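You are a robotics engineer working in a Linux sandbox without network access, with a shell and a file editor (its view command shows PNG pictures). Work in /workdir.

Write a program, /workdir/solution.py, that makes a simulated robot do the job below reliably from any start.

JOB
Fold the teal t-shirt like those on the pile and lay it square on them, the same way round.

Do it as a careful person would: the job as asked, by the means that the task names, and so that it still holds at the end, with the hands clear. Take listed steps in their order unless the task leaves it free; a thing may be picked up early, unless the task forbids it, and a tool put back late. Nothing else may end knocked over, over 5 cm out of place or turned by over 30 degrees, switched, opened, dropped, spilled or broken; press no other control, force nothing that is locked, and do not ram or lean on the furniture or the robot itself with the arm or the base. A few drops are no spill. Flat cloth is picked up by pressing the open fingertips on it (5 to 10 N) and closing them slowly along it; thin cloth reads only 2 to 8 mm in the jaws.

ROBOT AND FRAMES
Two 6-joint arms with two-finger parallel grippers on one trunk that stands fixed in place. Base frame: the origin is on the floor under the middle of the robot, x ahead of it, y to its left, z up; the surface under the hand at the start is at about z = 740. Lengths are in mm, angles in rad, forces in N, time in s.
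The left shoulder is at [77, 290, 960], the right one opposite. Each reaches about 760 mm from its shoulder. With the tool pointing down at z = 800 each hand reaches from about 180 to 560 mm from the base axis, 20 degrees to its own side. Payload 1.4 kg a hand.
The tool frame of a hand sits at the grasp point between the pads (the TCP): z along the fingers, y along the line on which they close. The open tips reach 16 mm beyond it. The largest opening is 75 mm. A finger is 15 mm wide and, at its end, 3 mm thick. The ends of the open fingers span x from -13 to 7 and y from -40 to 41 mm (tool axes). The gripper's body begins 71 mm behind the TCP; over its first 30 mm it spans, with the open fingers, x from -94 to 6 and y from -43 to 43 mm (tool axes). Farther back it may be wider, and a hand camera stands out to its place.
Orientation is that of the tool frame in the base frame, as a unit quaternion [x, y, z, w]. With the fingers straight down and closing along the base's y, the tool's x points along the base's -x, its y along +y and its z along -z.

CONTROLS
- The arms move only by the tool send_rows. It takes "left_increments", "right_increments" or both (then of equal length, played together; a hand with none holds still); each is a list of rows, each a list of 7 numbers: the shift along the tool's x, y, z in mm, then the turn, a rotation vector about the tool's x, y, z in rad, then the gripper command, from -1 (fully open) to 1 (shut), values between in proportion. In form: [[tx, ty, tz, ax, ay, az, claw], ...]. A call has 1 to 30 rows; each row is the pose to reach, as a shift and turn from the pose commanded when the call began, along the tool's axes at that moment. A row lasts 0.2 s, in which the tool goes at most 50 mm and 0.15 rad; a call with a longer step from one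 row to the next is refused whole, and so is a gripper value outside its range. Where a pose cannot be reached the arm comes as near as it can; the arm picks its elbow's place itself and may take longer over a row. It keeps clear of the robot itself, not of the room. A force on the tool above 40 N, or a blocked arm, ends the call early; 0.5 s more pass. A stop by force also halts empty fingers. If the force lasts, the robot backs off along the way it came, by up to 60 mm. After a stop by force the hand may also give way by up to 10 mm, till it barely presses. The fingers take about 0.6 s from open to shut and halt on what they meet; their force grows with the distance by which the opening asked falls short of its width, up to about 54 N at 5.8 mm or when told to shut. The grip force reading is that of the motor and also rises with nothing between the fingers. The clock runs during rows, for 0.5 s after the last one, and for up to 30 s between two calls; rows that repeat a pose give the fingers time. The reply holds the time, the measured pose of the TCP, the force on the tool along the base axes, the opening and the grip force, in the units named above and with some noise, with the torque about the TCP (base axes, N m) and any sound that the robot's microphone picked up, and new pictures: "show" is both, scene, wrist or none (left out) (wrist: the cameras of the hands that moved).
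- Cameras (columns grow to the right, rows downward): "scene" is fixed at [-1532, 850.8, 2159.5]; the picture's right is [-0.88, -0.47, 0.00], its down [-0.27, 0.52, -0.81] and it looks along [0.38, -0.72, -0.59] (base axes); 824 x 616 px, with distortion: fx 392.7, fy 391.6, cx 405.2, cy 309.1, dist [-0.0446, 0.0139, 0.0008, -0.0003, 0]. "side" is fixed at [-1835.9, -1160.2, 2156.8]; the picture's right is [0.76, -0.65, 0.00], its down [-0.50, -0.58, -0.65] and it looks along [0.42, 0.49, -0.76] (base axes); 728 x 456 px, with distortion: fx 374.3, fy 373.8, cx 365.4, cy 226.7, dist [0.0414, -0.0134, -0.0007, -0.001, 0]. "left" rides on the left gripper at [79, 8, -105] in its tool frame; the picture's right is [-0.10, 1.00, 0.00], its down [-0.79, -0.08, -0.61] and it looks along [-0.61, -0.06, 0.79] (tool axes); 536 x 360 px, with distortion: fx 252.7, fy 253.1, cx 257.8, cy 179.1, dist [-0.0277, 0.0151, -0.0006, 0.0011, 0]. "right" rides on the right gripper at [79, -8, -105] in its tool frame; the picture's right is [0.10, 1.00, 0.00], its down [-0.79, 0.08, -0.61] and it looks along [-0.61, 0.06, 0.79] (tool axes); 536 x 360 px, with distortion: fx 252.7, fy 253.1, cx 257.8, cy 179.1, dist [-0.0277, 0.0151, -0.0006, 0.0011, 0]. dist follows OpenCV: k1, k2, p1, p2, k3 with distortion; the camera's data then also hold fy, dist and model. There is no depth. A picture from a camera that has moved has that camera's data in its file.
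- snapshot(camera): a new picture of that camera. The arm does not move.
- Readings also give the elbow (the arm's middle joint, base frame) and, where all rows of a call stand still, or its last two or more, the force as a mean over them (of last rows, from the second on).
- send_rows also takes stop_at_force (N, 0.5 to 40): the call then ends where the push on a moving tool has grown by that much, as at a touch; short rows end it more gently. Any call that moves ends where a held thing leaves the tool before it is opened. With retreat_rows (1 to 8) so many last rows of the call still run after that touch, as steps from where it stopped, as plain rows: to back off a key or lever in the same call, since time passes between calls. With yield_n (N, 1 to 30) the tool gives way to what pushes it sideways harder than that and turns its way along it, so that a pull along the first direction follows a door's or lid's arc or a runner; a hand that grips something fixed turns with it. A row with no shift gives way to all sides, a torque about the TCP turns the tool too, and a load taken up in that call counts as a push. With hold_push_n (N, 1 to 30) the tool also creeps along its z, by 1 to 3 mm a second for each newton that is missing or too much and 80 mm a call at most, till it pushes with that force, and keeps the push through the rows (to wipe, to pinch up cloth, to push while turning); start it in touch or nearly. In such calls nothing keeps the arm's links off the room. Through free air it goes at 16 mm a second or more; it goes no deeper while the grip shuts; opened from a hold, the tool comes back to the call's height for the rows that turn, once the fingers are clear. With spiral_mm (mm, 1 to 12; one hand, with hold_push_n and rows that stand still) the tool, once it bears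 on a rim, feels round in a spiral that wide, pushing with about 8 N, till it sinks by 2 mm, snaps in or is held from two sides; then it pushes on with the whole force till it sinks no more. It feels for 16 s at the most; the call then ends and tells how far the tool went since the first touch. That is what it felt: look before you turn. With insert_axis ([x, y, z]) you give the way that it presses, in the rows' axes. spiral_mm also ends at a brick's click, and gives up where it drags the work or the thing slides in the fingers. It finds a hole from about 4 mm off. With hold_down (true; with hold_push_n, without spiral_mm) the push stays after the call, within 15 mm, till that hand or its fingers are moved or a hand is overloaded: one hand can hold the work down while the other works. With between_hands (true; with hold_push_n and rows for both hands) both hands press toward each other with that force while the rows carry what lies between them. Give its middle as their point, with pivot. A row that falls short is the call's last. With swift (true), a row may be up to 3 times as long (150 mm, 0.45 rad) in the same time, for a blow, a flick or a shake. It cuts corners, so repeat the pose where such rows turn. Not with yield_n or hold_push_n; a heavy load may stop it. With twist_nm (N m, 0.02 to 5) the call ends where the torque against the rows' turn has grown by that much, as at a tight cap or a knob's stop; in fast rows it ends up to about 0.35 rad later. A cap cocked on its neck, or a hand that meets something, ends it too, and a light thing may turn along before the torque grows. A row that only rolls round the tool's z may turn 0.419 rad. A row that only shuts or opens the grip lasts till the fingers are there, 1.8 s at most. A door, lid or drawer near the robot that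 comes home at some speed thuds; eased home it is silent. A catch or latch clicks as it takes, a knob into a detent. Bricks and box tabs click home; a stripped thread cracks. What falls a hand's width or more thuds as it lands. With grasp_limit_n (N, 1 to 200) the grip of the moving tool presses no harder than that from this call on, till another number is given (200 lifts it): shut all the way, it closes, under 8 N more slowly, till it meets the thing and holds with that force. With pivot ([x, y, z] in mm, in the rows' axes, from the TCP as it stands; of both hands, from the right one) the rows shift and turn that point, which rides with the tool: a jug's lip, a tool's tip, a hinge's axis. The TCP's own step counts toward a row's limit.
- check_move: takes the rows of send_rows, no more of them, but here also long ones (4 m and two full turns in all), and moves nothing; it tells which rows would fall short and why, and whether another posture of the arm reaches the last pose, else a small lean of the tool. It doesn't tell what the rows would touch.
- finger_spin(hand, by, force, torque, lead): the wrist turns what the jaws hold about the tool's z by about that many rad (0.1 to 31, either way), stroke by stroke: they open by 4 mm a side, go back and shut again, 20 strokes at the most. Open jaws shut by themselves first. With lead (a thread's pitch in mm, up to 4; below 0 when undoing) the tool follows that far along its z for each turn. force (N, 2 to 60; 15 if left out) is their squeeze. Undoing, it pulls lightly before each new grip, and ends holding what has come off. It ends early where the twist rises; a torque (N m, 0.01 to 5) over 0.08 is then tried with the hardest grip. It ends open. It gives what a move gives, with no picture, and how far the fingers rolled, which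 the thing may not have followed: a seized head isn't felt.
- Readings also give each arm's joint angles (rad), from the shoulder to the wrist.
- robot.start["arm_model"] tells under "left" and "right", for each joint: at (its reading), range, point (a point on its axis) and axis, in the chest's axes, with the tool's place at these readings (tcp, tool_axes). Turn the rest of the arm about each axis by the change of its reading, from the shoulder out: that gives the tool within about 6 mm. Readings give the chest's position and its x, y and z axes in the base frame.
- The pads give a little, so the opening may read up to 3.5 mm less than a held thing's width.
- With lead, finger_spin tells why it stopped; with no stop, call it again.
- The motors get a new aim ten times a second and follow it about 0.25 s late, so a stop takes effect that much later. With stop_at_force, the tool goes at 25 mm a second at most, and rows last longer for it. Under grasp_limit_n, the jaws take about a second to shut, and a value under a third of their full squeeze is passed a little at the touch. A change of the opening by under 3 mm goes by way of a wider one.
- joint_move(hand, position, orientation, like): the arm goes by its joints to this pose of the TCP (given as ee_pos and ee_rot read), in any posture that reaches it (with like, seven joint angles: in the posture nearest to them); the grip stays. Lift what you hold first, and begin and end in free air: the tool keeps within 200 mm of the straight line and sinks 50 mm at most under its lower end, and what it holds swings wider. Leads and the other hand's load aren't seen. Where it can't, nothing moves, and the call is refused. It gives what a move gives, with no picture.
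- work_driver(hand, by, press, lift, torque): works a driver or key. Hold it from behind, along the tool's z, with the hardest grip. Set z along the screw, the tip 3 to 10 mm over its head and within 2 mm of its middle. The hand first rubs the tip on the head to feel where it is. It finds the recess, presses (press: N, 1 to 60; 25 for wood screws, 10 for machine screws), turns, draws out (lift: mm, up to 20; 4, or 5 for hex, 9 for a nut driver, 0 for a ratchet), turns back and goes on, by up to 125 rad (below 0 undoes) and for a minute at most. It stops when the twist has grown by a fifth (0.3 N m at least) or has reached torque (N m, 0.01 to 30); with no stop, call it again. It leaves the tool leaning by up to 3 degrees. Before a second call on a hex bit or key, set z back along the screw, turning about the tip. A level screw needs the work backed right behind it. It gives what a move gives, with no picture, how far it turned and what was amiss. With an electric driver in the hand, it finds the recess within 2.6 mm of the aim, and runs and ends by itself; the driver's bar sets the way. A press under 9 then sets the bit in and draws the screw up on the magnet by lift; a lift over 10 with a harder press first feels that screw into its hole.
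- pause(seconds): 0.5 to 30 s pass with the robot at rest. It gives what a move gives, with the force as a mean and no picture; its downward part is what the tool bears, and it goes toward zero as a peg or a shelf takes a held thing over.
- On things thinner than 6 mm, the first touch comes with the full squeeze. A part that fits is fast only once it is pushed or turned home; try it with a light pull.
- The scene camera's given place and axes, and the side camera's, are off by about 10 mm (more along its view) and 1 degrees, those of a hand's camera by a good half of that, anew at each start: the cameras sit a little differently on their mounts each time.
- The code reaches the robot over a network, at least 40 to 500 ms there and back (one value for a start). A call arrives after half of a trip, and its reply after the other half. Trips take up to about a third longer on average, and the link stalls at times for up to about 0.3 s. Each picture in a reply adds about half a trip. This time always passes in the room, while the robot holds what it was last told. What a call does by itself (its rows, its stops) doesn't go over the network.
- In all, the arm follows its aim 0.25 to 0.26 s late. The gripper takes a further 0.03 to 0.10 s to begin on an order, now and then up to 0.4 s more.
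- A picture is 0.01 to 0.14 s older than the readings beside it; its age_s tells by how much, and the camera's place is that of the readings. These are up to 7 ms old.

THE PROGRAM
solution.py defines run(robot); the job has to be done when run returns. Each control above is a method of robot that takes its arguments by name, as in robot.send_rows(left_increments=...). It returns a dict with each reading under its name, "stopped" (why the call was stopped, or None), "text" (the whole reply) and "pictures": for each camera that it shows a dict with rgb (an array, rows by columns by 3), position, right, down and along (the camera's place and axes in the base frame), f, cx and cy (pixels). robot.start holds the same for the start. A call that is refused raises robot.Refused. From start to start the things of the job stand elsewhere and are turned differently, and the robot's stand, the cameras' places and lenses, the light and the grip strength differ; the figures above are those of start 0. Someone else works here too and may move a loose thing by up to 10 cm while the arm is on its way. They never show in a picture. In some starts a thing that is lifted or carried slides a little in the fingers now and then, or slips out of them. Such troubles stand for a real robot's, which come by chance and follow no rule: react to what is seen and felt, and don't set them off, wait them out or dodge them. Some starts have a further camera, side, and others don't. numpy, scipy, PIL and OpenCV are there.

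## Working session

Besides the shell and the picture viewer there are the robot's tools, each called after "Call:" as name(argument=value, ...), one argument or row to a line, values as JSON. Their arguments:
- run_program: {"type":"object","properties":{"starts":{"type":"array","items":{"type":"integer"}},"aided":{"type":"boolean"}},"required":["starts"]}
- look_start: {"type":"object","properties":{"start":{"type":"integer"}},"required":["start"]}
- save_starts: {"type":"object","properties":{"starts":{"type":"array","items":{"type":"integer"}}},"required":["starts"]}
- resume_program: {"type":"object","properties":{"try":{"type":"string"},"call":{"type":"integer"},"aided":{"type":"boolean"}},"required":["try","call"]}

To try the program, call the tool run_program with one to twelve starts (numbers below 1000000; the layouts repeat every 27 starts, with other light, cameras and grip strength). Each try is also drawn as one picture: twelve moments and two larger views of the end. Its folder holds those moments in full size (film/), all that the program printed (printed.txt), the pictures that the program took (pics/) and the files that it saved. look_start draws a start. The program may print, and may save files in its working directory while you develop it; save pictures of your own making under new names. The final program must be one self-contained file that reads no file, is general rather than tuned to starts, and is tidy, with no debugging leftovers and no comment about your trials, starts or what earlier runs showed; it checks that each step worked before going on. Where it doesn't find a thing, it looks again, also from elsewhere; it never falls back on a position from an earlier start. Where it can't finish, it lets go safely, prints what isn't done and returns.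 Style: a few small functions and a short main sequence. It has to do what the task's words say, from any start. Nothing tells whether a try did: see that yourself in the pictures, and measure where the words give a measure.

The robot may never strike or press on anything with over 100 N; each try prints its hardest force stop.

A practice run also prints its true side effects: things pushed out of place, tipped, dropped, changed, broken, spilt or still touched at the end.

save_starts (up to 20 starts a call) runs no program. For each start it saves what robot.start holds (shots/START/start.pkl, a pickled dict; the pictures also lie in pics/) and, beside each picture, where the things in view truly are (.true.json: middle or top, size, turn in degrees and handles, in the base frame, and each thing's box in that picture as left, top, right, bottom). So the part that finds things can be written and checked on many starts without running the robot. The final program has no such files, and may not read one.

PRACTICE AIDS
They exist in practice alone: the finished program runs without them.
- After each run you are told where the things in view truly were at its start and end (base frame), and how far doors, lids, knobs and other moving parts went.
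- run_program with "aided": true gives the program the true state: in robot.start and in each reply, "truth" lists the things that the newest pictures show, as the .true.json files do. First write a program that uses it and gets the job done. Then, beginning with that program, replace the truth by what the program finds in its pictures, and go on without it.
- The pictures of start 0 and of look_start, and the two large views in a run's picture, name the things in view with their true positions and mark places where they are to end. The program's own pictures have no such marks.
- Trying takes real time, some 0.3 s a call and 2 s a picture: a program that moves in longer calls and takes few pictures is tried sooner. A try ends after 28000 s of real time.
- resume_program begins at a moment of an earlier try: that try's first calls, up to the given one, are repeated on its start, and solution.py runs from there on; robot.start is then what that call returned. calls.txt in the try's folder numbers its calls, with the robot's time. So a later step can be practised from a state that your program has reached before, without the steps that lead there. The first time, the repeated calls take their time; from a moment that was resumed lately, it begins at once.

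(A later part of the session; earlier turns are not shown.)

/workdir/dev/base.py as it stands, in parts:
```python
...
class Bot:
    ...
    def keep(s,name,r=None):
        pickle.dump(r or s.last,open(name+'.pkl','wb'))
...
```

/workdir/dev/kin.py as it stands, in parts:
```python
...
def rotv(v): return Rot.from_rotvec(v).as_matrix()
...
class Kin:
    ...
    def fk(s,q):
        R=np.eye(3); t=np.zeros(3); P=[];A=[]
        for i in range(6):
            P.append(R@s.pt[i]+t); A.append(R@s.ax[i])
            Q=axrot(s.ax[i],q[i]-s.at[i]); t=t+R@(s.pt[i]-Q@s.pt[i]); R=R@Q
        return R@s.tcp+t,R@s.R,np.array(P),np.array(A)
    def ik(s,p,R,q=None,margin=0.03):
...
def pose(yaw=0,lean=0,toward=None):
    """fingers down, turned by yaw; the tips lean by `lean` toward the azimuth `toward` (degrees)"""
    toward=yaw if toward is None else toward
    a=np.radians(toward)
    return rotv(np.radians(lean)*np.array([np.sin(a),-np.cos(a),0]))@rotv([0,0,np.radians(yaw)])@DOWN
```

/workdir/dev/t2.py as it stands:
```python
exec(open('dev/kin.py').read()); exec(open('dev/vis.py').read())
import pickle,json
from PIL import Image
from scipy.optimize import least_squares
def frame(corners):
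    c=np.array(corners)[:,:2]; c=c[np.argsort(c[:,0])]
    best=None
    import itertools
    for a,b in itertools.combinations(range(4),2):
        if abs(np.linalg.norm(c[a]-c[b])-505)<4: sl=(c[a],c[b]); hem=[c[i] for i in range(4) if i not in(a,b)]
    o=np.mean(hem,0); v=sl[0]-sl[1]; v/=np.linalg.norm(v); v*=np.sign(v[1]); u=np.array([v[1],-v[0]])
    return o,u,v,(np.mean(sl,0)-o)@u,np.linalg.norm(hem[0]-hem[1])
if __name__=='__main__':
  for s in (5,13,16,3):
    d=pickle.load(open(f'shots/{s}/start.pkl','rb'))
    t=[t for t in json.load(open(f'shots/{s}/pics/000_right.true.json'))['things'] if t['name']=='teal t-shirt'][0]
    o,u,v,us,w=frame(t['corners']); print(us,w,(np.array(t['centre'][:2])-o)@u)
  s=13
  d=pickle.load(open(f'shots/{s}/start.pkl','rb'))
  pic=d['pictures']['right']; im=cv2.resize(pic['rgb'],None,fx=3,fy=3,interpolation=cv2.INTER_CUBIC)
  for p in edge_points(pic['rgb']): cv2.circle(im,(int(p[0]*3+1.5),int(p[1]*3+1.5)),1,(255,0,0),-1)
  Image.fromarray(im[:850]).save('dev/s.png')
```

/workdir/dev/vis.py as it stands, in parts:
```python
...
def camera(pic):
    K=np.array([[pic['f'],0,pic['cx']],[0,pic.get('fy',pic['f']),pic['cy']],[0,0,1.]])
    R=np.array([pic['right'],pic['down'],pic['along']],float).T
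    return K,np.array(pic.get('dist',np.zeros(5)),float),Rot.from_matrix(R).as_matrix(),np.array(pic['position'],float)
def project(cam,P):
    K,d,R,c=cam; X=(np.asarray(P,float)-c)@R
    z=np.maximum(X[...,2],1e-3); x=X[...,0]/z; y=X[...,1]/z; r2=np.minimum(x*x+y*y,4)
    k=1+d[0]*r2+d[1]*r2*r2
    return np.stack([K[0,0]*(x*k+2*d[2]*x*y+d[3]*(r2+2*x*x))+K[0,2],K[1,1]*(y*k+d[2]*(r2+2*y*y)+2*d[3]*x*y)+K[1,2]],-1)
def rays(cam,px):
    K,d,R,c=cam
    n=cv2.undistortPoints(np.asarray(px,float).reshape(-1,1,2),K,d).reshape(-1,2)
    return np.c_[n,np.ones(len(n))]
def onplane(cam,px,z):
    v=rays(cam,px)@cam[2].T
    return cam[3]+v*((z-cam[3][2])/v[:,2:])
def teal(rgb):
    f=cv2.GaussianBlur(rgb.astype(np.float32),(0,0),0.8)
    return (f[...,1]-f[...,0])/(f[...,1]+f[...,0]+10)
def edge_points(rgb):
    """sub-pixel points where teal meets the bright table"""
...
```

View /workdir/dev/s.png

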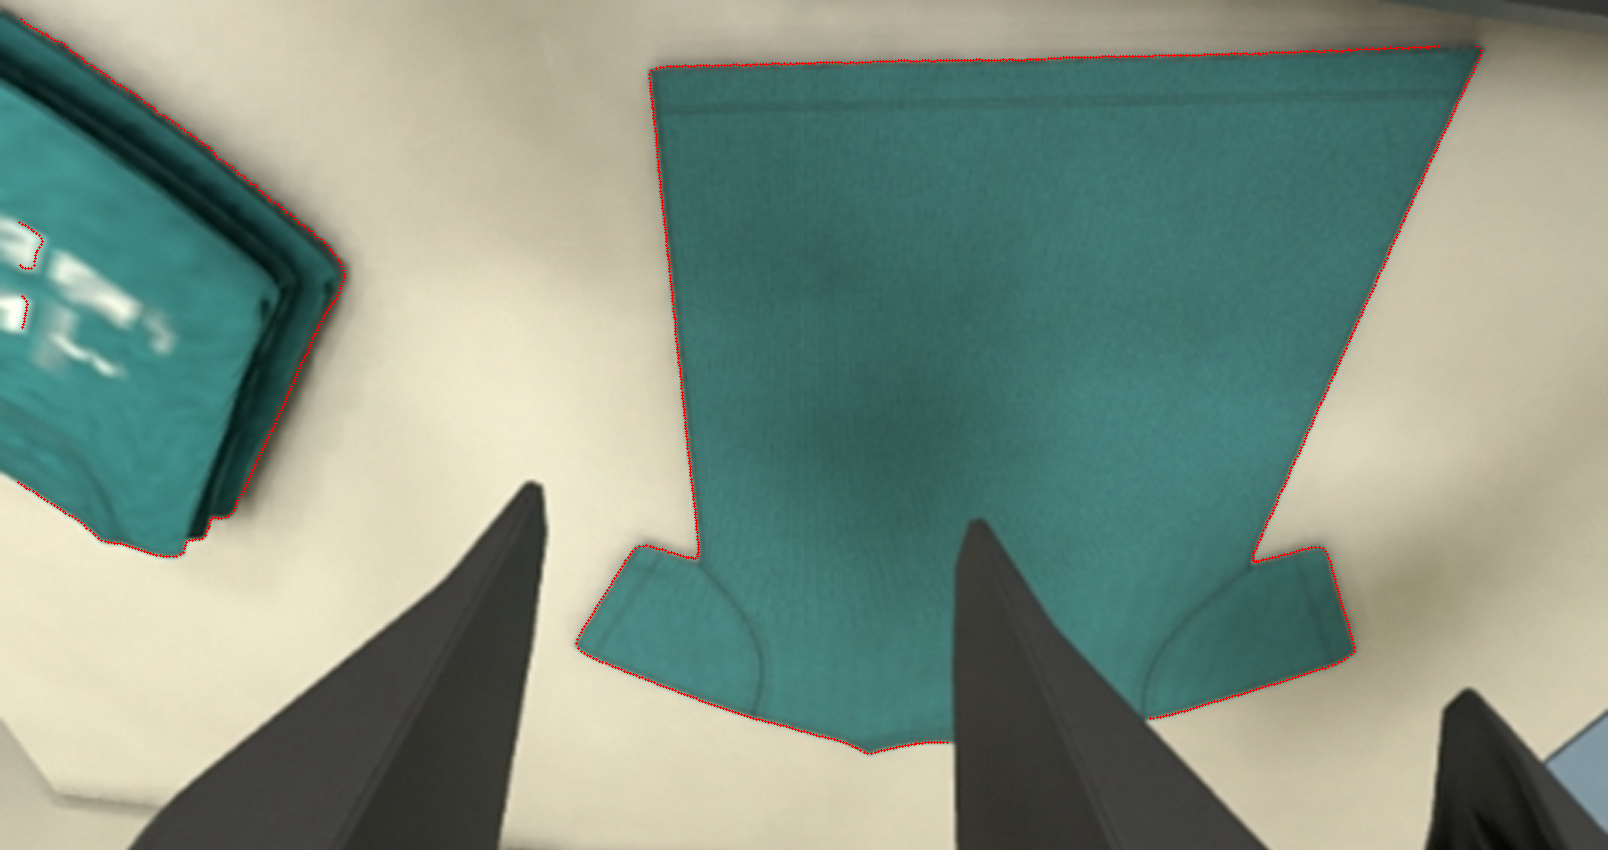

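```bash
cd /workdir; cat > dev/t3.py <<'E'
exec(open('dev/t2.py').read().split("if __name__")[0])
d=pickle.load(open(f'shots/13/start.pkl','rb')); cam=camera(d['pictures']['right'])
n=lambda px: rays(cam,(np.array(px,float)-1)/3)[:,:2]
H,_=cv2.findHomography(n([(650,69),(1483,46),(576,646),(1356,653)]),np.array([(0,-166.5),(0,166.5),(346.5,-252.5),(346.5,252.5)]))
print(cv2.perspectiveTransform(n([(698,558),(1253,562),(638,545),(1324,547),(755,716),(1147,719),(870,752),(950,742),(850,745)])[None],H).round(0))
def outline(t):
    half=np.array([(0,166.5),(t[0],t[1]),(t[2],t[3]),(346.5,252.5),(t[4],200),(t[5],150),(t[6],70),(t[7],t[8]),(t[9],30),(t[10],0)])
    return np.vstack([half,half[-2::-1]*[1,-1]])
def dist(P,poly):
    a=poly; b=np.roll(poly,-1,0); e=b-a
    t=np.clip(((P[:,None]-a)*e).sum(2)/(e*e).sum(1),0,1)
    D=P[:,None]-a-t[...,None]*e; dd=np.linalg.norm(D,axis=2); j=dd.argmin(1); i=np.arange(len(P))
    return dd[i,j]*np.sign(e[j,0]*D[i,j,1]-e[j,1]*D[i,j,0])
T=np.array([290,160,270,205,385,415,445,460,55,445,440.])
data=[]
for s in (0,27,54,3,16,21):
    for i in range(26):
        r=pickle.load(open(f'runs/006_start{s}/cal{i:02d}.pkl','rb')); h='right' if i<13 else 'left'
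        pic=r['pictures'][h]; cam=camera(pic)
        o,u,v,_,_=frame([t for t in r['truth'] if t['name']=='teal t-shirt'][0]['corners'])
        e=edge_points(pic['rgb'])[::3]
        if len(e)<20: continue
        V=rays(cam,e)@cam[2].T
        P=cam[3]+V*((743-cam[3][2])/V[:,2:]); L=(P[:,:2]-o)@np.array([u,v]).T
        ok=(np.abs(dist(L,outline(T)))<90)&(L[:,1]>-290)
        data.append(dict(s=s,i=i,h=h,V=V[ok],c=cam[3],o=o,A=np.array([u,v]),r={k:v for k,v in r.items() if k!='pictures'},Rc=cam[2]))
def res(x,D,T):
    V=D['V']@rotv(x[:3]).T; c=D['c']+x[3:]*100
    P=c+V*((743-c[2])/V[:,2:]); w=300/np.linalg.norm(P-c,axis=1)
    return dist((P[:,:2]-D['o'])@D['A'].T,outline(T))*w
for D in data: D['x']=np.zeros(6)
for it,sc in enumerate((20,4,1.5,1,1,1,1)):
    for D in data:
        f=least_squares(lambda x:np.r_[res(x,D,T),x[3:]*(40 if it==0 else 5),x[:3]*5],D['x'],loss='cauchy',f_scale=sc,max_nfev=15); D['x']=f.x; D['e']=np.median(np.abs(f.fun))
    good=[D for D in data if D['i'] in (0,1,2,4,6,7,13,14,15,17,19,20)]
    T=least_squares(lambda T:np.concatenate([res(D['x'],D,T) for D in good]),T,loss='cauchy',f_scale=sc,max_nfev=6).x
    print(T.round(1),np.median([D['e'] for D in data]))
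pickle.dump((data,T),open('dev/cal.pkl','wb'))
for D in data:
    if D['s'] in (0,27) and len(D['V'])>100:
        R=Rot.from_quat(D['r'][D['h']+'_ee_rot']).as_matrix(); p=np.array(D['r'][D['h']+'_ee_pos'])
        tcp=D['c']+D['x'][3:]*100+rotv(D['x'][:3])@(p-D['c'])
        print(D['s'],D['i'],len(D['V']),'%.2f'%D['e'],'rot',np.degrees(D['x'][:3]).round(1),'tool',np.degrees(R.T@D['x'][:3]).round(1),'dc',(D['x'][3:]*100).round(0),'dtcp',(tcp-p).round(0))
E
time python3 dev/t3.py
```

```text
[[[ 269. -165.]
  [ 270.  164.]
  [ 259. -200.]
  [ 258.  200.]
  [ 416. -135.]
  [ 414.  137.]
  [ 455.  -52.]
  [ 442.    5.]
  [ 447.  -67.]]]
[283.9 161.5 262.1 197.4 389.7 413.8 444.  456.6  50.  446.2 441.2] 0.9449472458428072
[279.3 161.9 262.3 198.5 389.5 413.7 443.8 456.6  49.9 446.1 440.9] 0.5019596346400843
[277.8 162.2 262.7 199.3 388.7 413.6 443.7 456.5  50.  446.2 440.6] 0.3226744821509271
[277.5 162.4 262.5 199.7 388.2 413.4 443.6 456.5  50.1 446.2 440.6] 0.2709377757318886
[277.2 162.5 262.2 199.9 388.  413.3 443.6 456.4  50.1 446.2 440.5] 0.26148109575424383
[277.  162.6 262.  200.1 387.9 413.2 443.5 456.3  50.2 446.  440.4] 0.2573582609068914
[276.8 162.7 261.8 200.3 387.8 413.1 443.4 456.2  50.2 445.9 440.3] 0.25575749634538747
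0 0 172 0.18 rot [-1.   3.7  2.4] tool [ 1.   3.7 -2.4] dc [ 41. -14.  -3.] dtcp [ 33. -12.  -7.]
0 1 196 0.15 rot [-1.2  3.1  2.3] tool [ 1.1  3.2 -2.3] dc [ 38. -17.  -3.] dtcp [ 32. -16.  -8.]
0 2 193 0.25 rot [-2.5  3.6  2.3] tool [ 1.7  3.6 -3. ] dc [ 32. -13.  -3.] dtcp [ 27. -13. -10.]
0 3 103 0.27 rot [-3.4  4.   2. ] tool [ 1.7  4.1 -3.5] dc [34. -7. -3.] dtcp [ 30.  -5. -13.]
0 4 184 0.38 rot [-1.4  4.   2.2] tool [ 1.3  4.  -2.2] dc [34. -9.  1.] dtcp [26. -8. -5.]
0 5 250 0.18 rot [-2.7  3.9  3.4] tool [-0.8  4.6 -3.4] dc [34.  5. 18.] dtcp [24.  2. 12.]
0 6 207 0.19 rot [-2.2  4.6  3.5] tool [-4.6  1.8 -3.8] dc [37.  9.  4.] dtcp [24.  5.  1.]
0 7 220 0.19 rot [-3.1  4.2  3.4] tool [-4.8  1.7 -3.6] dc [36. 11.  5.] dtcp [24.  5.  1.]
0 8 156 0.26 rot [-0.9  3.1  2.5] tool [ 2.2  2.3 -2.5] dc [ 29. -19.  -6.] dtcp [ 24. -18.  -9.]
0 9 234 0.75 rot [-2.3  2.   3.6] tool [ 0.9  2.9 -3.6] dc [24. -8.  4.] dtcp [17. -9. -0.]
0 10 165 0.15 rot [-3.3  3.   2.2] tool [-0.9  4.3 -2.3] dc [28. -7. 11.] dtcp [ 19. -12.   6.]
0 11 164 0.51 rot [-2.1  3.6  2.1] tool [ 0.1  3.9 -2.5] dc [32. -8.  1.] dtcp [25. -7. -6.]
0 12 151 0.33 rot [-1.8  4.1  2.5] tool [ 1.   4.1 -2.9] dc [ 27. -10.   3.] dtcp [21. -9. -4.]
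0 13 205 0.22 rot [1.5 1.7 3.8] tool [-1.6  1.7 -3.8] dc [ 36.  -9. -11.] dtcp [ 34.  -1. -13.]
0 14 204 0.19 rot [2.  1.3 4. ] tool [-2.   1.3 -4. ] dc [ 35. -10. -11.] dtcp [ 33.  -1. -13.]
0 15 206 0.23 rot [0.6 1.6 3.9] tool [-1.7  1.6 -3.5] dc [ 33.  -9. -10.] dtcp [ 32.  -1. -13.]
0 17 153 0.32 rot [1.6 1.5 3.6] tool [-1.7  1.5 -3.6] dc [ 30. -10. -12.] dtcp [ 28.  -2. -14.]
0 18 213 0.26 rot [4.8 1.3 2.7] tool [-2.5  4.4 -2.6] dc [ 15. -26.  12.] dtcp [ 15. -15.   7.]
0 19 267 0.33 rot [3.3 2.5 2.9] tool [ 2.4  3.8 -2.4] dc [ 19. -17.   4.] dtcp [ 18. -11.  -1.]
0 20 259 0.17 rot [3.6 2.3 3.2] tool [ 2.8  3.8 -2.6] dc [ 17. -18.   4.] dtcp [ 17. -12.  -1.]
0 21 164 0.15 rot [1.7 1.7 4. ] tool [-2.5  0.6 -4. ] dc [ 37.  -5. -13.] dtcp [ 32.   3. -14.]
0 22 209 0.19 rot [2.  1.  4.2] tool [-1.3  1.9 -4.2] dc [ 27. -10. -10.] dtcp [ 28.  -2. -12.]
0 23 173 0.37 rot [0.8 1.7 3.8] tool [ 1.1  1.6 -3.8] dc [17. 12.  5.] dtcp [19. 16.  3.]
0 24 209 0.43 rot [1.2 1.6 4.3] tool [-1.5  2.2 -3.9] dc [ 26. -16.  -8.] dtcp [ 26.  -8. -12.]
0 25 148 0.19 rot [0.9 1.7 3.9] tool [-1.8  1.8 -3.6] dc [ 29. -13.  -7.] dtcp [ 27.  -5. -10.]
27 0 206 0.25 rot [-2.2  3.4  2. ] tool [ 2.2  3.5 -1.9] dc [27. -7.  4.] dtcp [20. -9. -0.]
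27 1 205 0.19 rot [-2.3  2.9  1.8] tool [ 2.3  3.  -1.8] dc [ 25. -11.   1.] dtcp [ 20. -13.  -3.]
27 2 193 0.26 rot [-3.2  3.3  1.7] tool [ 2.5  3.3 -2.6] dc [ 19. -10.  -2.] dtcp [ 14. -11.  -9.]
27 3 106 0.22 rot [-3.1  4.4  1.9] tool [ 1.6  4.4 -3.3] dc [ 29. -11.  -7.] dtcp [ 25. -10. -17.]
27 4 191 0.44 rot [-2.   3.4  1.9] tool [ 2.   3.4 -1.9] dc [21. -6.  4.] dtcp [14. -7. -1.]
27 5 251 0.24 rot [-3.1  2.7  3.1] tool [ 0.3  4.1 -3.1] dc [21. -1. 24.] dtcp [13. -5. 19.]
27 6 205 0.20 rot [-1.8  3.7  3.2] tool [-3.7  1.4 -3.4] dc [33. -3.  8.] dtcp [22. -6.  6.]
27 7 223 0.26 rot [-2.4  3.3  3. ] tool [-3.8  1.3 -3.2] dc [34. -2.  9.] dtcp [23. -6.  6.]
27 8 160 0.21 rot [-2.1  4.2  1.7] tool [ 3.9  2.6 -1.8] dc [22. -5.  3.] dtcp [15. -7. -0.]
27 9 238 0.76 rot [-3.   1.2  3.1] tool [ 2.   2.5 -3.2] dc [ 10. -10.   9.] dtcp [  5. -12.   5.]
27 10 203 0.45 rot [-4.3  0.1  1.7] tool [ 2.1  3.7 -1.7] dc [ 4. -0.  8.] dtcp [ 2. -7.  3.]
27 11 177 0.54 rot [-2.9  3.2  1.6] tool [ 1.   3.8 -2.2] dc [19. -8.  3.] dtcp [13. -9. -4.]
27 12 136 0.34 rot [-2.5  3.6  2. ] tool [ 1.9  3.6 -2.7] dc [14. -7.  4.] dtcp [ 8. -7. -2.]
27 13 202 0.18 rot [1.2 1.2 3.6] tool [-1.2  1.2 -3.6] dc [28. -8.  6.] dtcp [27. -1.  5.]
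27 14 200 0.17 rot [1.6 0.8 3.9] tool [-1.6  0.8 -3.9] dc [26. -9.  5.] dtcp [25. -1.  4.]
27 15 200 0.22 rot [0.2 1.1 3.6] tool [-1.2  1.2 -3.4] dc [20. -8.  3.] dtcp [19. -2.  1.]
27 17 175 0.29 rot [1.3 1.2 3.6] tool [-1.4  1.3 -3.5] dc [ 22. -11.   6.] dtcp [20. -3.  4.]
27 18 214 0.24 rot [4.4 1.5 2.5] tool [-2.1  4.2 -2.5] dc [ 10. -22.  32.] dtcp [  9. -11.  27.]
27 19 238 0.27 rot [2.9 3.  2.6] tool [ 2.9  3.3 -2.2] dc [17. -9. 22.] dtcp [16. -4. 18.]
27 20 253 0.21 rot [3.4 3.2 2.9] tool [ 3.6  3.4 -2.4] dc [ 20. -10.  22.] dtcp [18. -4. 18.]
27 21 167 0.17 rot [1.4 1.  3.8] tool [-1.8  0.1 -3.7] dc [28. -7.  3.] dtcp [24.  0.  3.]
27 22 200 0.16 rot [1.4 1.  4.1] tool [-0.7  1.6 -4.1] dc [21. -5.  8.] dtcp [22.  2.  6.]
27 23 179 0.44 rot [0.3 2.1 3.6] tool [ 1.7  1.4 -3.5] dc [15. 20. 24.] dtcp [15. 23. 22.]
27 24 213 0.37 rot [0.6 1.5 3.9] tool [-0.9  1.9 -3.7] dc [ 15. -12.   7.] dtcp [15. -4.  4.]
27 25 150 0.15 rot [0.4 1.1 3.4] tool [-1.2  1.2 -3.2] dc [ 15. -11.   8.] dtcp [13. -5.  6.]
real	1m12.182s
user	1m14.893s
sys	0m0.677s
```

```bash
cd /workdir; cat > dev/t4.py <<'E'
src=open('dev/t3.py').read()
exec(open('dev/t2.py').read().split("if __name__")[0])
exec(src[src.index('def outline'):src.index('T=np.array')]); exec(src[src.index('def res'):src.index("for D in data: D['x']")])
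data,T=pickle.load(open('dev/cal.pkl','rb'))
for D in data:
    if D['i'] in (1,6,14,19):
        R=Rot.from_quat(D['r'][D['h']+'_ee_rot']).as_matrix(); p=np.array(D['r'][D['h']+'_ee_pos'])
        tcp=D['c']+D['x'][3:]*100+rotv(D['x'][:3])@(p-D['c'])
        print(D['s'],D['i'],len(D['V']),'%.2f'%D['e'],'rot',np.degrees(D['x'][:3]).round(1),'dtcp',(tcp-p).round(0))
pic=json.load(open('runs/005_start0/pics/012_left.json')); pic['rgb']=np.array(Image.open('runs/005_start0/pics/012_left.png').convert('RGB'))
cam=camera(pic); e=edge_points(pic['rgb']); e=e[e[:,1]<225]
D=dict(data[0]); D['V']=rays(cam,e)@cam[2].T; D['c']=cam[3]; x=np.zeros(6)
for sc in (20,5,1,1):
    f=least_squares(lambda x:np.r_[res(x,D,T),x[3:]*(40 if sc>10 else 2)],x,loss='cauchy',f_scale=sc); x=f.x
print(np.degrees(x[:3]),x[3:]*100,np.median(abs(f.fun)))
cam2=(cam[0],cam[1],rotv(x[:3])@cam[2],cam[3]+x[3:]*100)
print(onplane(cam2,[(800-536,585-360)],744))
im=cv2.resize(pic['rgb'],None,fx=2,fy=2,interpolation=cv2.INTER_CUBIC)
P=outline(T)@D['A']+D['o']; q=project(cam2,np.c_[P,P[:,0]*0+743])
cv2.polylines(im,[(q*2+.5).astype(np.int32)],True,(255,0,0)); Image.fromarray(im).save('dev/s.png')
E
python3 dev/t4.py
```

```text
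0 1 196 0.15 rot [-1.2  3.1  2.3] dtcp [ 32. -16.  -8.]
0 6 207 0.19 rot [-2.2  4.6  3.5] dtcp [24.  5.  1.]
0 14 204 0.19 rot [2.  1.3 4. ] dtcp [ 33.  -1. -13.]
0 19 267 0.33 rot [3.3 2.5 2.9] dtcp [ 18. -11.  -1.]
27 1 205 0.19 rot [-2.3  2.9  1.8] dtcp [ 20. -13.  -3.]
27 6 205 0.20 rot [-1.8  3.7  3.2] dtcp [22. -6.  6.]
27 14 200 0.17 rot [1.6 0.8 3.9] dtcp [25. -1.  4.]
27 19 238 0.27 rot [2.9 3.  2.6] dtcp [16. -4. 18.]
54 1 209 0.22 rot [-1.8  2.9  2. ] dtcp [ 33. -10. -21.]
54 6 233 0.24 rot [-2.   4.2  3.2] dtcp [ 21.   6. -13.]
54 14 201 0.18 rot [2.  0.6 3.5] dtcp [32. -5. -8.]
54 19 267 0.36 rot [2.8 2.7 2.3] dtcp [ 14. -11.   5.]
3 1 191 0.13 rot [0.1 1.  1. ] dtcp [29.  0. -0.]
3 6 144 0.26 rot [-1.5  1.3  2.4] dtcp [25.  5. 20.]
3 14 206 0.25 rot [-0.7 -1.6  2.7] dtcp [26. -0. -2.]
3 19 240 0.25 rot [ 1.2 -1.2  1.8] dtcp [ 14. -12.  13.]
16 1 238 0.63 rot [ 0.3 -1.2 -1.2] dtcp [ 0. 13. -2.]
16 6 163 0.25 rot [0.2 0.8 0.5] dtcp [10.  5. 11.]
16 14 218 0.19 rot [-0.4 -1.1 -1.2] dtcp [35. -1. -9.]
16 19 237 0.38 rot [ 2.2 -0.2 -1.7] dtcp [ 13. -22.   5.]
21 1 211 0.20 rot [-2.3  5.8  1.7] dtcp [ 15. -14.   3.]
21 6 268 0.26 rot [-1.8  7.1  2.8] dtcp [ 16. -15.  12.]
21 14 198 0.15 rot [ 2.   0.8 -0.9] dtcp [31.  1. -6.]
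21 19 182 0.22 rot [ 2.9  2.3 -2.2] dtcp [17. -6.  7.]
[3.68203488 1.9952994  3.11150064] [  2.84888932 -10.68275093   7.16484838] 0.2162716957694495
[[344.87194749 -47.98165735 744.        ]]
```

View /workdir/dev/s.png

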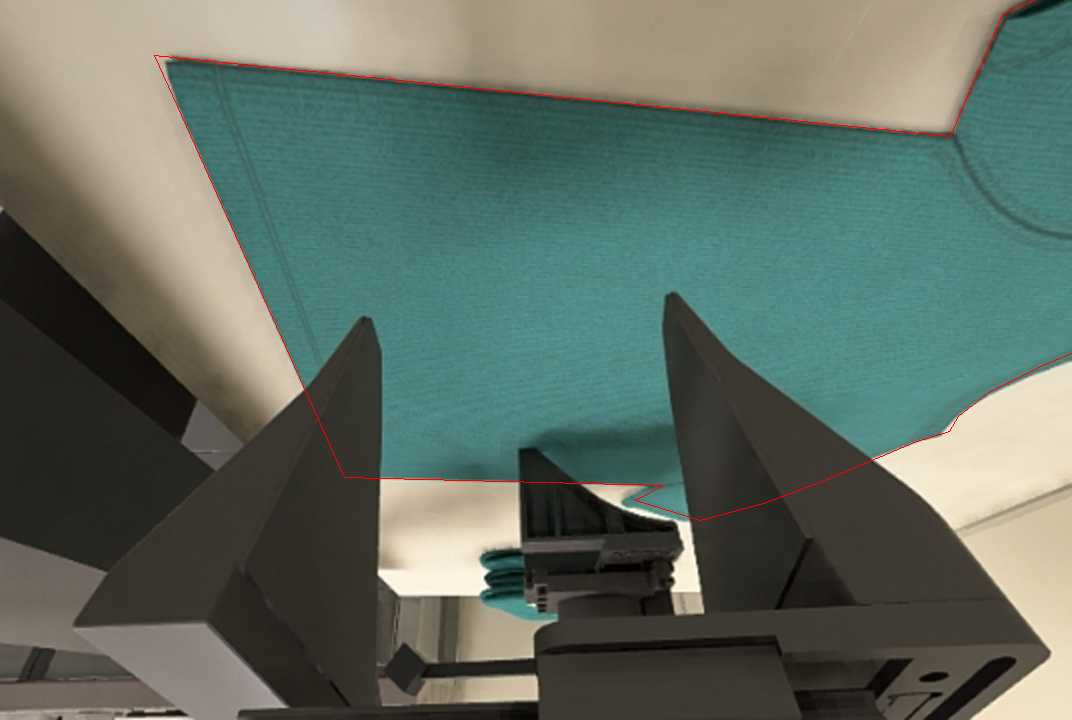

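```bash
cd /workdir; cat > dev/t5.py <<'E'
src=open('dev/t3.py').read()
exec(open('dev/t2.py').read().split("if __name__")[0])
exec(src[src.index('def outline'):src.index('T=np.array')]); exec(src[src.index('def res'):src.index("for D in data: D['x']")])
data,T=pickle.load(open('dev/cal.pkl','rb'))
data=[D for D in data if D['i'] in (0,1,2,4,5,6,7,8,10,13,14,15,17,18,19,20,21,23) and len(D['V'])>120]
T=np.r_[269,165,259,200,T[4:]]
for it in range(14):
    S=np.zeros((len(T),)*2); g=np.zeros(len(T)); keep=[]; cost=0
    for D in data:
        x=D['x']; r=res(x,D,T); sc=3 if it<4 else 0.7; w=1/np.sqrt(1+(r/sc)**2); cost+=np.log1p((r/0.7)**2).sum()
        Jx=np.array([(res(x+1e-5*e,D,T)-r)/1e-5 for e in np.eye(6)]).T*w[:,None]
        Jt=np.array([(res(x,D,T+1e-3*e)-r)/1e-3 for e in np.eye(len(T))]).T*w[:,None]; r=r*w
        bad=(np.abs(Jx).max(1)>5e3)|(np.abs(Jt).max(1)>20); Jx[bad]=0; Jt[bad]=0
        pr=np.diag([25]*3+[25]*3); H=np.linalg.inv(Jx.T@Jx+pr); gx=Jx.T@r+pr@x; B=Jx.T@Jt
        S+=Jt.T@Jt-B.T@H@B; g+=Jt.T@r-B.T@H@gx; keep.append((H,gx,B)); D['e']=np.median(abs(r))
    dT=-np.linalg.solve(S+np.eye(len(T)),g); T=T+dT
    for D,(H,gx,B) in zip(data,keep): D['x']=D['x']-H@(gx+B@dT)
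print(T.round(1),cost,np.median([D['e'] for D in data]))
pickle.dump((data,T),open('dev/cal2.pkl','wb'))
for D in data:
    if D['i'] in (1,4,6,8,14,17,19,21):
        R=Rot.from_quat(D['r'][D['h']+'_ee_rot']).as_matrix(); p=np.array(D['r'][D['h']+'_ee_pos'])
        tcp=D['c']+D['x'][3:]*100+rotv(D['x'][:3])@(p-D['c'])
        print(D['s'],D['i'],len(D['V']),'%.2f'%D['e'],'rot',np.degrees(D['x'][:3]).round(1),'dtcp',(tcp-p).round(0))
E
python3 dev/t5.py
```

```text
[262.3 165.9 245.9 207.9 377.5 403.9 435.3 448.3  52.5 437.3 432.1] 7694.808226835947 0.1244988872660809
0 1 196 0.08 rot [-1.6  2.3  2.3] dtcp [ 11. -13.  -3.]
0 4 184 0.18 rot [-1.2  3.   2.3] dtcp [  7. -10.  -2.]
0 6 207 0.15 rot [-0.9  3.2  2.4] dtcp [ 7.  2. -7.]
0 8 156 0.09 rot [-1.3  2.6  2.2] dtcp [  5. -15.  -4.]
0 14 204 0.10 rot [1.7 0.5 4. ] dtcp [ 12.   2. -10.]
0 17 153 0.11 rot [1.7 1.  3.8] dtcp [  9.   0. -10.]
0 19 267 0.15 rot [1.1 0.9 4.2] dtcp [  1.  -3. -12.]
0 21 164 0.15 rot [1.4 0.6 3.9] dtcp [ 12.   8. -12.]
27 1 205 0.07 rot [-2.6  2.   1.9] dtcp [ -1. -11.   1.]
27 4 191 0.18 rot [-2.   2.7  2. ] dtcp [-5. -7.  3.]
27 6 205 0.14 rot [-0.5  2.3  2. ] dtcp [ 5. -9. -3.]
27 8 160 0.09 rot [-2.2  2.9  1.7] dtcp [-4. -7.  1.]
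27 14 200 0.11 rot [ 1.3 -0.   3.9] dtcp [4. 2. 8.]
27 17 175 0.13 rot [1.3 0.7 3.6] dtcp [ 1. -0.  9.]
27 19 238 0.15 rot [0.6 1.5 3.9] dtcp [-1.  5.  6.]
27 21 167 0.13 rot [1.3 0.1 3.8] dtcp [4. 3. 7.]
54 1 209 0.09 rot [-2.1  2.1  2.1] dtcp [ 13.  -8. -17.]
54 4 194 0.21 rot [-1.6  2.8  2. ] dtcp [  9.  -5. -15.]
54 6 233 0.16 rot [-0.7  2.8  2. ] dtcp [  5.   3. -21.]
54 8 170 0.10 rot [-1.8  2.6  1.9] dtcp [  9. -12. -18.]
54 14 201 0.10 rot [ 1.6 -0.2  3.6] dtcp [11. -1. -4.]
54 17 163 0.10 rot [1.6 0.5 3.3] dtcp [ 9. -4. -3.]
54 19 267 0.15 rot [0.6 1.  3.6] dtcp [-3. -3. -6.]
54 21 166 0.11 rot [1.7 0.2 3.5] dtcp [13.  4. -5.]
3 1 191 0.10 rot [ 0.5 -0.1  0.7] dtcp [ 4. -5.  1.]
3 4 154 0.16 rot [ 0.5 -0.2  0.9] dtcp [ 5. -3.  1.]
3 6 144 0.15 rot [0.3 0.2 0.7] dtcp [9. 3. 4.]
3 8 142 0.11 rot [ 0.4 -0.2  0.6] dtcp [ 2. -5.  2.]
3 14 206 0.13 rot [-0.5 -2.5  2.5] dtcp [ 2. -4.  0.]
3 17 218 0.13 rot [ 0.2 -2.5  2.4] dtcp [ 4. -3.  1.]
3 19 240 0.12 rot [-1.  -2.3  2.5] dtcp [ 4. -4.  3.]
3 21 194 0.10 rot [ 0.2 -2.2  2.7] dtcp [ 5. -1.  1.]
16 1 238 0.08 rot [ 1.1 -0.3 -1.4] dtcp [ 3.  9. -3.]
16 4 167 0.18 rot [ 1.1 -0.6 -1.1] dtcp [ 6.  9. -4.]
16 6 163 0.14 rot [ 1.8 -0.6 -1.2] dtcp [-7.  5. -5.]
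16 8 146 0.14 rot [ 1.1 -0.5 -1.5] dtcp [ 9.  3. -5.]
16 14 218 0.10 rot [-0.4 -1.9 -1.2] dtcp [13. -2. -7.]
16 17 220 0.11 rot [-0.  -1.8 -1.5] dtcp [12. -0. -5.]
16 19 237 0.14 rot [-0.2 -0.9 -1.2] dtcp [  5. -12.  -4.]
16 21 194 0.11 rot [ 0.5 -2.  -1.1] dtcp [12.  4. -6.]
21 1 211 0.09 rot [-2.2  4.9  1.7] dtcp [ -7. -16.   6.]
21 4 221 0.12 rot [-0.6  5.5  1.5] dtcp [-11. -11.   9.]
21 6 268 0.14 rot [0.4 5.8 1.7] dtcp [  1. -22.  -1.]
21 8 224 0.10 rot [-1.2  5.5  1.2] dtcp [-8. -7.  8.]
21 14 198 0.12 rot [ 2.3 -0.1 -0.9] dtcp [ 8. -2. -3.]
21 17 167 0.17 rot [ 2.1  0.7 -0.9] dtcp [ 7. -3. -1.]
21 19 182 0.11 rot [ 1.6  0.8 -0.8] dtcp [-1. -4. -4.]
21 21 155 0.11 rot [ 2.1  0.1 -1. ] dtcp [ 9.  4. -5.]
```

```bash
cd /workdir; cat > dev/t6.py <<'E'
exec(open('dev/t2.py').read().split("if __name__")[0])
np.set_printoptions(linewidth=200,suppress=True)
data,T=pickle.load(open('dev/cal2.pkl','rb'))
groups={}
for D in data: groups.setdefault((D['s'],D['h']),[]).append(D)
for (s,h),G in groups.items():
    k=Kin(pickle.load(open(f'runs/006_start{s}/start.pkl','rb')),h)
    for D in G:
        q=np.array(D['r'][h+'_joint angles'])[Kin.J]; D['fk']=k.fk(q)
        D['R']=Rot.from_quat(D['r'][h+'_ee_rot']).as_matrix(); D['p']=np.array(D['r'][h+'_ee_pos'])
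def pred(x,D,sag):
    p,R,P,A=D['fk']
    lever=np.cross(A,(P[4]-P))[:,2]/300
    dq=x[:6]+sag*lever
    w=A.T@dq; dc=np.cross(A,D['c']-P).T@dq
    return w+D['R']@x[6:9], dc+D['R']@x[9:12]*100
def rr(x,G,sag):
    o=[]
    for D in G:
        w,dc=pred(x,D,sag)
        # error at the TCP and in angle
        dw=D['x'][:3]-w
        o+=[dw*300, D['x'][3:]*100-dc+np.cross(dw,D['p']-D['c'])]
    return np.r_[np.concatenate(o),x[:6]/0.04,x[6:9]/0.01,x[9:]/0.07]
for name,fit in (('no sag',0),('sag',1)):
    sag=np.zeros(6)
    if fit:
        Gs=list(groups.values())
        f=least_squares(lambda y:np.r_[np.concatenate([rr(y[6+12*i:18+12*i],G,y[:6]) for i,G in enumerate(Gs)]),y[:6]/0.05],np.zeros(6+12*len(Gs))); sag=f.x[:6]; print(np.degrees(sag))
    for key,G in groups.items():
        f=least_squares(rr,np.zeros(12),args=(G,sag)); e=f.fun[:-12].reshape(-1,6)
        tcp=np.array([np.cross(D['fk'][3],D['p']-D['fk'][2]).T@(f.x[:6]+sag*np.cross(D['fk'][3],(D['fk'][2][4]-D['fk'][2]))[:,2]/300) for D in G])
        print(key,'dq',np.degrees(f.x[:6]).round(1),'mount',np.degrees(f.x[6:9]).round(1),(f.x[9:]*100).round(0),'rms deg',np.degrees(e[:,:3].std()/300).round(2),'mm',e[:,3:].std(0).round(1),'tcp',tcp.mean(0).round(0))
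print('model vs reading',np.abs([D['fk'][0]-D['p'] for D in data]).max(0))
E
python3 dev/t6.py
```

```text
(0, 'right') dq [-1.1  2.6 -2.5  2.8 -0.7 -3.2] mount [ 0.1 -0.  -0.2] [-7. -3. -2.] rms deg 0.19 mm [1. 2. 2.] tcp [ 2. -8. -6.]
(0, 'left') dq [-0.3  1.4 -1.   0.7  1.1  3.4] mount [-0.1  0.3 -0.2] [-8. -1.  6.] rms deg 0.17 mm [0.8 1.8 1.1] tcp [ 2.  3. -4.]
(27, 'right') dq [-1.   2.8 -2.8  3.  -0.7 -2.7] mount [ 1.  -0.3 -0.2] [ 5. -1. -6.] rms deg 0.17 mm [1.3 2.1 2.1] tcp [ 2. -7. -6.]
(27, 'left') dq [-0.4  1.5 -1.8  1.6  1.1  3.2] mount [ 0.4 -0.2 -0.2] [ 1. -0. -9.] rms deg 0.16 mm [1.  2.  1.1] tcp [ 3.  3. -1.]
(54, 'right') dq [-1.2  2.8 -2.2  2.4 -0.6 -2.8] mount [ 0.4 -0.2 -0.2] [-8.  2. 10.] rms deg 0.19 mm [0.9 2.3 1.8] tcp [ 3. -7. -9.]
(54, 'left') dq [-0.3  1.4 -1.4  1.2  1.1  3. ] mount [ 0.  -0.3 -0.1] [-7. -4.  2.] rms deg 0.15 mm [0.8 1.8 1.1] tcp [ 2.  3. -3.]
(3, 'right') dq [-0.   0.5 -1.3  0.5 -0.2 -0.7] mount [-0.1  0.   0. ] [-1. -5.  1.] rms deg 0.19 mm [1.3 0.8 0.8] tcp [3. 1. 2.]
(3, 'left') dq [ 0.7 -0.9  1.1 -2.2  0.7  2.9] mount [-0.3 -0.5 -0.2] [-0.  2. -1.] rms deg 0.14 mm [1.1 1.2 0.8] tcp [ 2. -6.  0.]
(16, 'right') dq [-0.2 -0.8  1.  -1.1 -0.9  1.2] mount [ 0.2 -0.2 -0. ] [-3.  7.  4.] rms deg 0.18 mm [1.5 1.2 1.2] tcp [-1.  2.  1.]
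(16, 'left') dq [ 0.5 -0.2  0.5 -1.4  0.8 -0.8] mount [ 0.2 -0.6  0. ] [-8.  1.  5.] rms deg 0.16 mm [1.2 0.9 0.7] tcp [ 3. -2. -1.]
(21, 'right') dq [-2.8  4.1 -5.5  6.5 -2.8 -3.9] mount [ 0.3 -0.4 -0.3] [12.  2. -7.] rms deg 0.25 mm [1.1 2.8 2.8] tcp [  3. -14.  -3.]
(21, 'left') dq [ 0.2  1.6 -1.4  1.1  1.4 -0.6] mount [-0.2 -0.1  0.1] [-6. -4. -1.] rms deg 0.21 mm [0.7 1.6 1.3] tcp [ 2.  2. -4.]
[ 0.          0.59929876  0.05585039 -2.51393286 -0.         -3.71826082]
(0, 'right') dq [-1.1  3.5 -2.4  2.4 -0.7 -3.2] mount [ 0.1  0.  -0.2] [-7. -3. -2.] rms deg 0.19 mm [0.9 2.1 1.6] tcp [ 2. -7. -6.]
(0, 'left') dq [-0.4  2.2 -0.9  0.4  1.1  3.4] mount [-0.2  0.3 -0.2] [-8. -1.  6.] rms deg 0.16 mm [0.8 1.8 0.9] tcp [ 2.  3. -4.]
(27, 'right') dq [-1.   3.7 -2.8  2.6 -0.8 -2.7] mount [ 1.  -0.3 -0.2] [ 5. -1. -6.] rms deg 0.18 mm [1.2 2.2 1.8] tcp [ 2. -6. -6.]
(27, 'left') dq [-0.4  2.3 -1.8  1.2  1.1  3.2] mount [ 0.3 -0.2 -0.2] [ 1. -0. -9.] rms deg 0.16 mm [0.9 2.1 0.9] tcp [ 3.  3. -1.]
(54, 'right') dq [-1.2  3.7 -2.2  2.  -0.7 -2.8] mount [ 0.5 -0.2 -0.2] [-8.  2. 10.] rms deg 0.2 mm [0.8 2.4 1.5] tcp [ 3. -7. -9.]
(54, 'left') dq [-0.3  2.3 -1.4  0.8  1.1  3. ] mount [-0.  -0.3 -0.1] [-7. -4.  2.] rms deg 0.14 mm [0.7 1.9 0.9] tcp [ 2.  2. -3.]
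(3, 'right') dq [-0.   1.4 -1.2  0.1 -0.2 -0.7] mount [-0.  0.  0.] [-1. -5.  1.] rms deg 0.19 mm [1.3 0.9 1. ] tcp [3. 2. 2.]
(3, 'left') dq [ 0.7 -0.1  1.2 -2.5  0.7  3. ] mount [-0.4 -0.5 -0.2] [-0.  2. -1.] rms deg 0.13 mm [1.1 1.2 1.1] tcp [ 2. -6.  0.]
(16, 'right') dq [-0.2  0.1  1.  -1.5 -0.9  1.3] mount [ 0.3 -0.2 -0. ] [-3.  7.  4.] rms deg 0.18 mm [1.5 1.2 1.5] tcp [-1.  2.  1.]
(16, 'left') dq [ 0.5  0.6  0.6 -1.8  0.7 -0.8] mount [ 0.1 -0.6  0. ] [-8.  1.  5.] rms deg 0.16 mm [1.2 0.9 0.9] tcp [ 3. -2. -1.]
(21, 'right') dq [-2.8  5.  -5.5  6.1 -2.9 -3.9] mount [ 0.4 -0.3 -0.3] [13.  2. -7.] rms deg 0.25 mm [1.  2.9 2.4] tcp [  3. -14.  -3.]
(21, 'left') dq [ 0.2  2.4 -1.3  0.8  1.4 -0.6] mount [-0.3 -0.1  0.1] [-6. -4. -1.] rms deg 0.21 mm [0.6 1.7 1.1] tcp [ 2.  2. -4.]
model vs reading [0.64055632 0.8237209  0.78845478]
```

```bash
cd /workdir; cat > dev/t7.py <<'E'
src=open('dev/t6.py').read()
exec(src[:src.index("for name,fit")])
import re
for s in (0,21):
    st=pickle.load(open(f'runs/006_start{s}/start.pkl','rb')); h='left'; k=Kin(st,h); prev=None
    for i,(p,yaw,lean,tw) in enumerate([((330,100,970),0,0,0),((330,0,970),0,0,0),((400,0,1000),0,20,0),((420,50,1080),0,35,0),((400,100,900),0,0,0),((380,200,950),-45,0,0),((420,200,950),-90,10,0),((420,150,930),-100,10,-20),((380,50,930),30,0,0),((350,0,900),-30,0,0),((300,0,950),-60,0,0),((450,50,850),-20,15,0),((450,100,800),0,15,0)]):
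        r=pickle.load(open(f'runs/006_start{s}/cal{i+13:02d}.pkl','rb'))
        P=np.array([p[0],p[1]+40,p[2]],float); R=pose(yaw,lean,tw)
        q,e=k.ik(P,R); qm,_=k.ik(np.array(r[h+'_ee_pos']),Rot.from_quat(r[h+'_ee_rot']).as_matrix())
        if prev is not None:
            qb,_=k.ik(P+0.2*(prev[0]-P),rotv(0.2*Rot.from_matrix(prev[1]@R.T).as_rotvec())@R)
            if s==0 or i>8: print(np.degrees(q-qb).round(0),np.degrees(q-qm).round(2))
        prev=P,R
def tips(pics):
    m=None
    for rgb in pics:
        f=rgb.astype(np.float32); v=f.max(2)
        d=(teal(rgb)<0.08)&(v<110)
        m=d*1. if m is None else m+d
    m=(m>=len(pics)-0.5).astype(np.uint8); m=cv2.morphologyEx(m,cv2.MORPH_OPEN,np.ones((3,3),np.uint8))
    out=[]
    for a,b in ((130,258),(270,400)):
        ys,xs=np.nonzero(m[100:230,a:b]); y=ys.min(); out.append((xs[ys<=y+2].mean()+a,y+100-0.5))
    return np.array(out)
for (s,h),G in groups.items():
    f=least_squares(rr,np.zeros(12),args=(G,np.zeros(6)))
    pics=[pickle.load(open(f"runs/006_start{s}/cal{D['i']:02d}.pkl",'rb'))['pictures'][h] for D in G[:5]]
    px=tips([p['rgb'] for p in pics]); D=G[0]; cam=camera(pics[0])
    V=rays(cam,px)@(rotv(f.x[6:9])@D['R'].T@cam[2]).T; c=D['R'].T@(cam[3]-D['p'])+f.x[9:]*100
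    print(s,h,px.round(1).ravel(),(c+V*((16-c[2])/V[:,2:])).round(1)[:,:2].ravel())
E
python3 dev/t7.py
```

```text
[ 2.  3. -5.  2. -0.  2.] [-0.1   1.36 -1.59  0.86  0.22  0.47]
[-0. -0. -0. -3.  2. -1.] [-0.37 -0.61 -0.76 -1.13  0.93 -0.4 ]
[-1. -2.  0. -1.  1. -2.] [-0.62 -0.78  1.27 -1.37  0.62 -0.83]
[-2.  6.  0.  0. -3. -2.] [-0.22  1.06  0.31 -0.34 -0.81 -0.67]
[ -2.  -3.   2.   1.   0. -11.] [-0.28 -1.13  0.62  0.37 -0.56 -0.84]
[ 0. -2.  2. -3. -0. -9.] [ 0.46 -1.39  0.94 -0.95  0.77 -0.61]
[ 1.  1.  0. -1. -0. -1.] [ 0.43  0.7   0.74 -0.79 -0.66 -0.62]
[ 0. -2.  3.  0. -2. 26.] [ 0.48 -0.22  1.19  0.36 -0.74  0.7 ]
[ 3.  1. -1. -1. -0. -9.] [ 0.33  1.44 -1.35 -0.19 -0.46 -0.71]
[ 2. -2.  1.  1.  0. -4.] [ 0.32 -1.75  1.37  0.34 -0.47 -0.76]
[-3.  4. -1. -5.  2.  5.] [ 0.06  1.01 -0.58 -0.77  0.94  0.83]
[-2.  0.  3. -3. -0.  2.] [-0.08 -0.42  0.59 -0.77 -0.41  0.75]
[ 3.  1. -1. -1.  0. -9.] [ 0.25  1.38 -1.2  -0.74 -0.37 -0.67]
[ 2. -2.  1.  1.  0. -4.] [ 0.4  -1.71  0.92  0.83 -0.25 -0.93]
[-3.  4. -1. -5.  2.  5.] [-0.11  1.44 -0.4  -1.48  0.68  0.68]
[-2.  0.  3. -3. -0.  2.] [-0.08 -0.08  0.67 -0.84 -0.79  0.81]
0 right [191.8 141.5 336.9 153.5] [ -0.3 -40.4   0.2  41.4]
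0 left [181.8 159.5 336.7 146.5] [  0.9 -40.8   1.1  41.8]
27 right [192.9 155.5 327.5 167.5] [ -1.2 -41.3  -0.7  40.3]
27 left [191.4 155.5 326.2 144.5] [  2.1 -40.8   2.4  39.7]
54 right [176.6 150.5 335.  162.5] [ -0.  -41.4   1.5  41.4]
54 left [190.3 154.5 339.9 140.5] [  1.2 -40.5   2.3  41. ]
3 right [198.1 146.5 337.2 158.5] [  5.  -38.7   4.7  39.3]
3 left [181.7 155.5 324.7 144.5] [  5.4 -40.1   4.7  40.3]
16 right [171.8 140.5 318.7 156.5] [  5.9 -39.    3.9  39.7]
16 left [176.8 150.5 330.6 138.5] [  3.5 -42.    2.8  39.4]
21 right [189.4 160.5 318.5 171.5] [  1.2 -38.7   1.5  41.2]
21 left [192.9 153.5 338.2 139.5] [  1.7 -40.    2.3  40.7]
```

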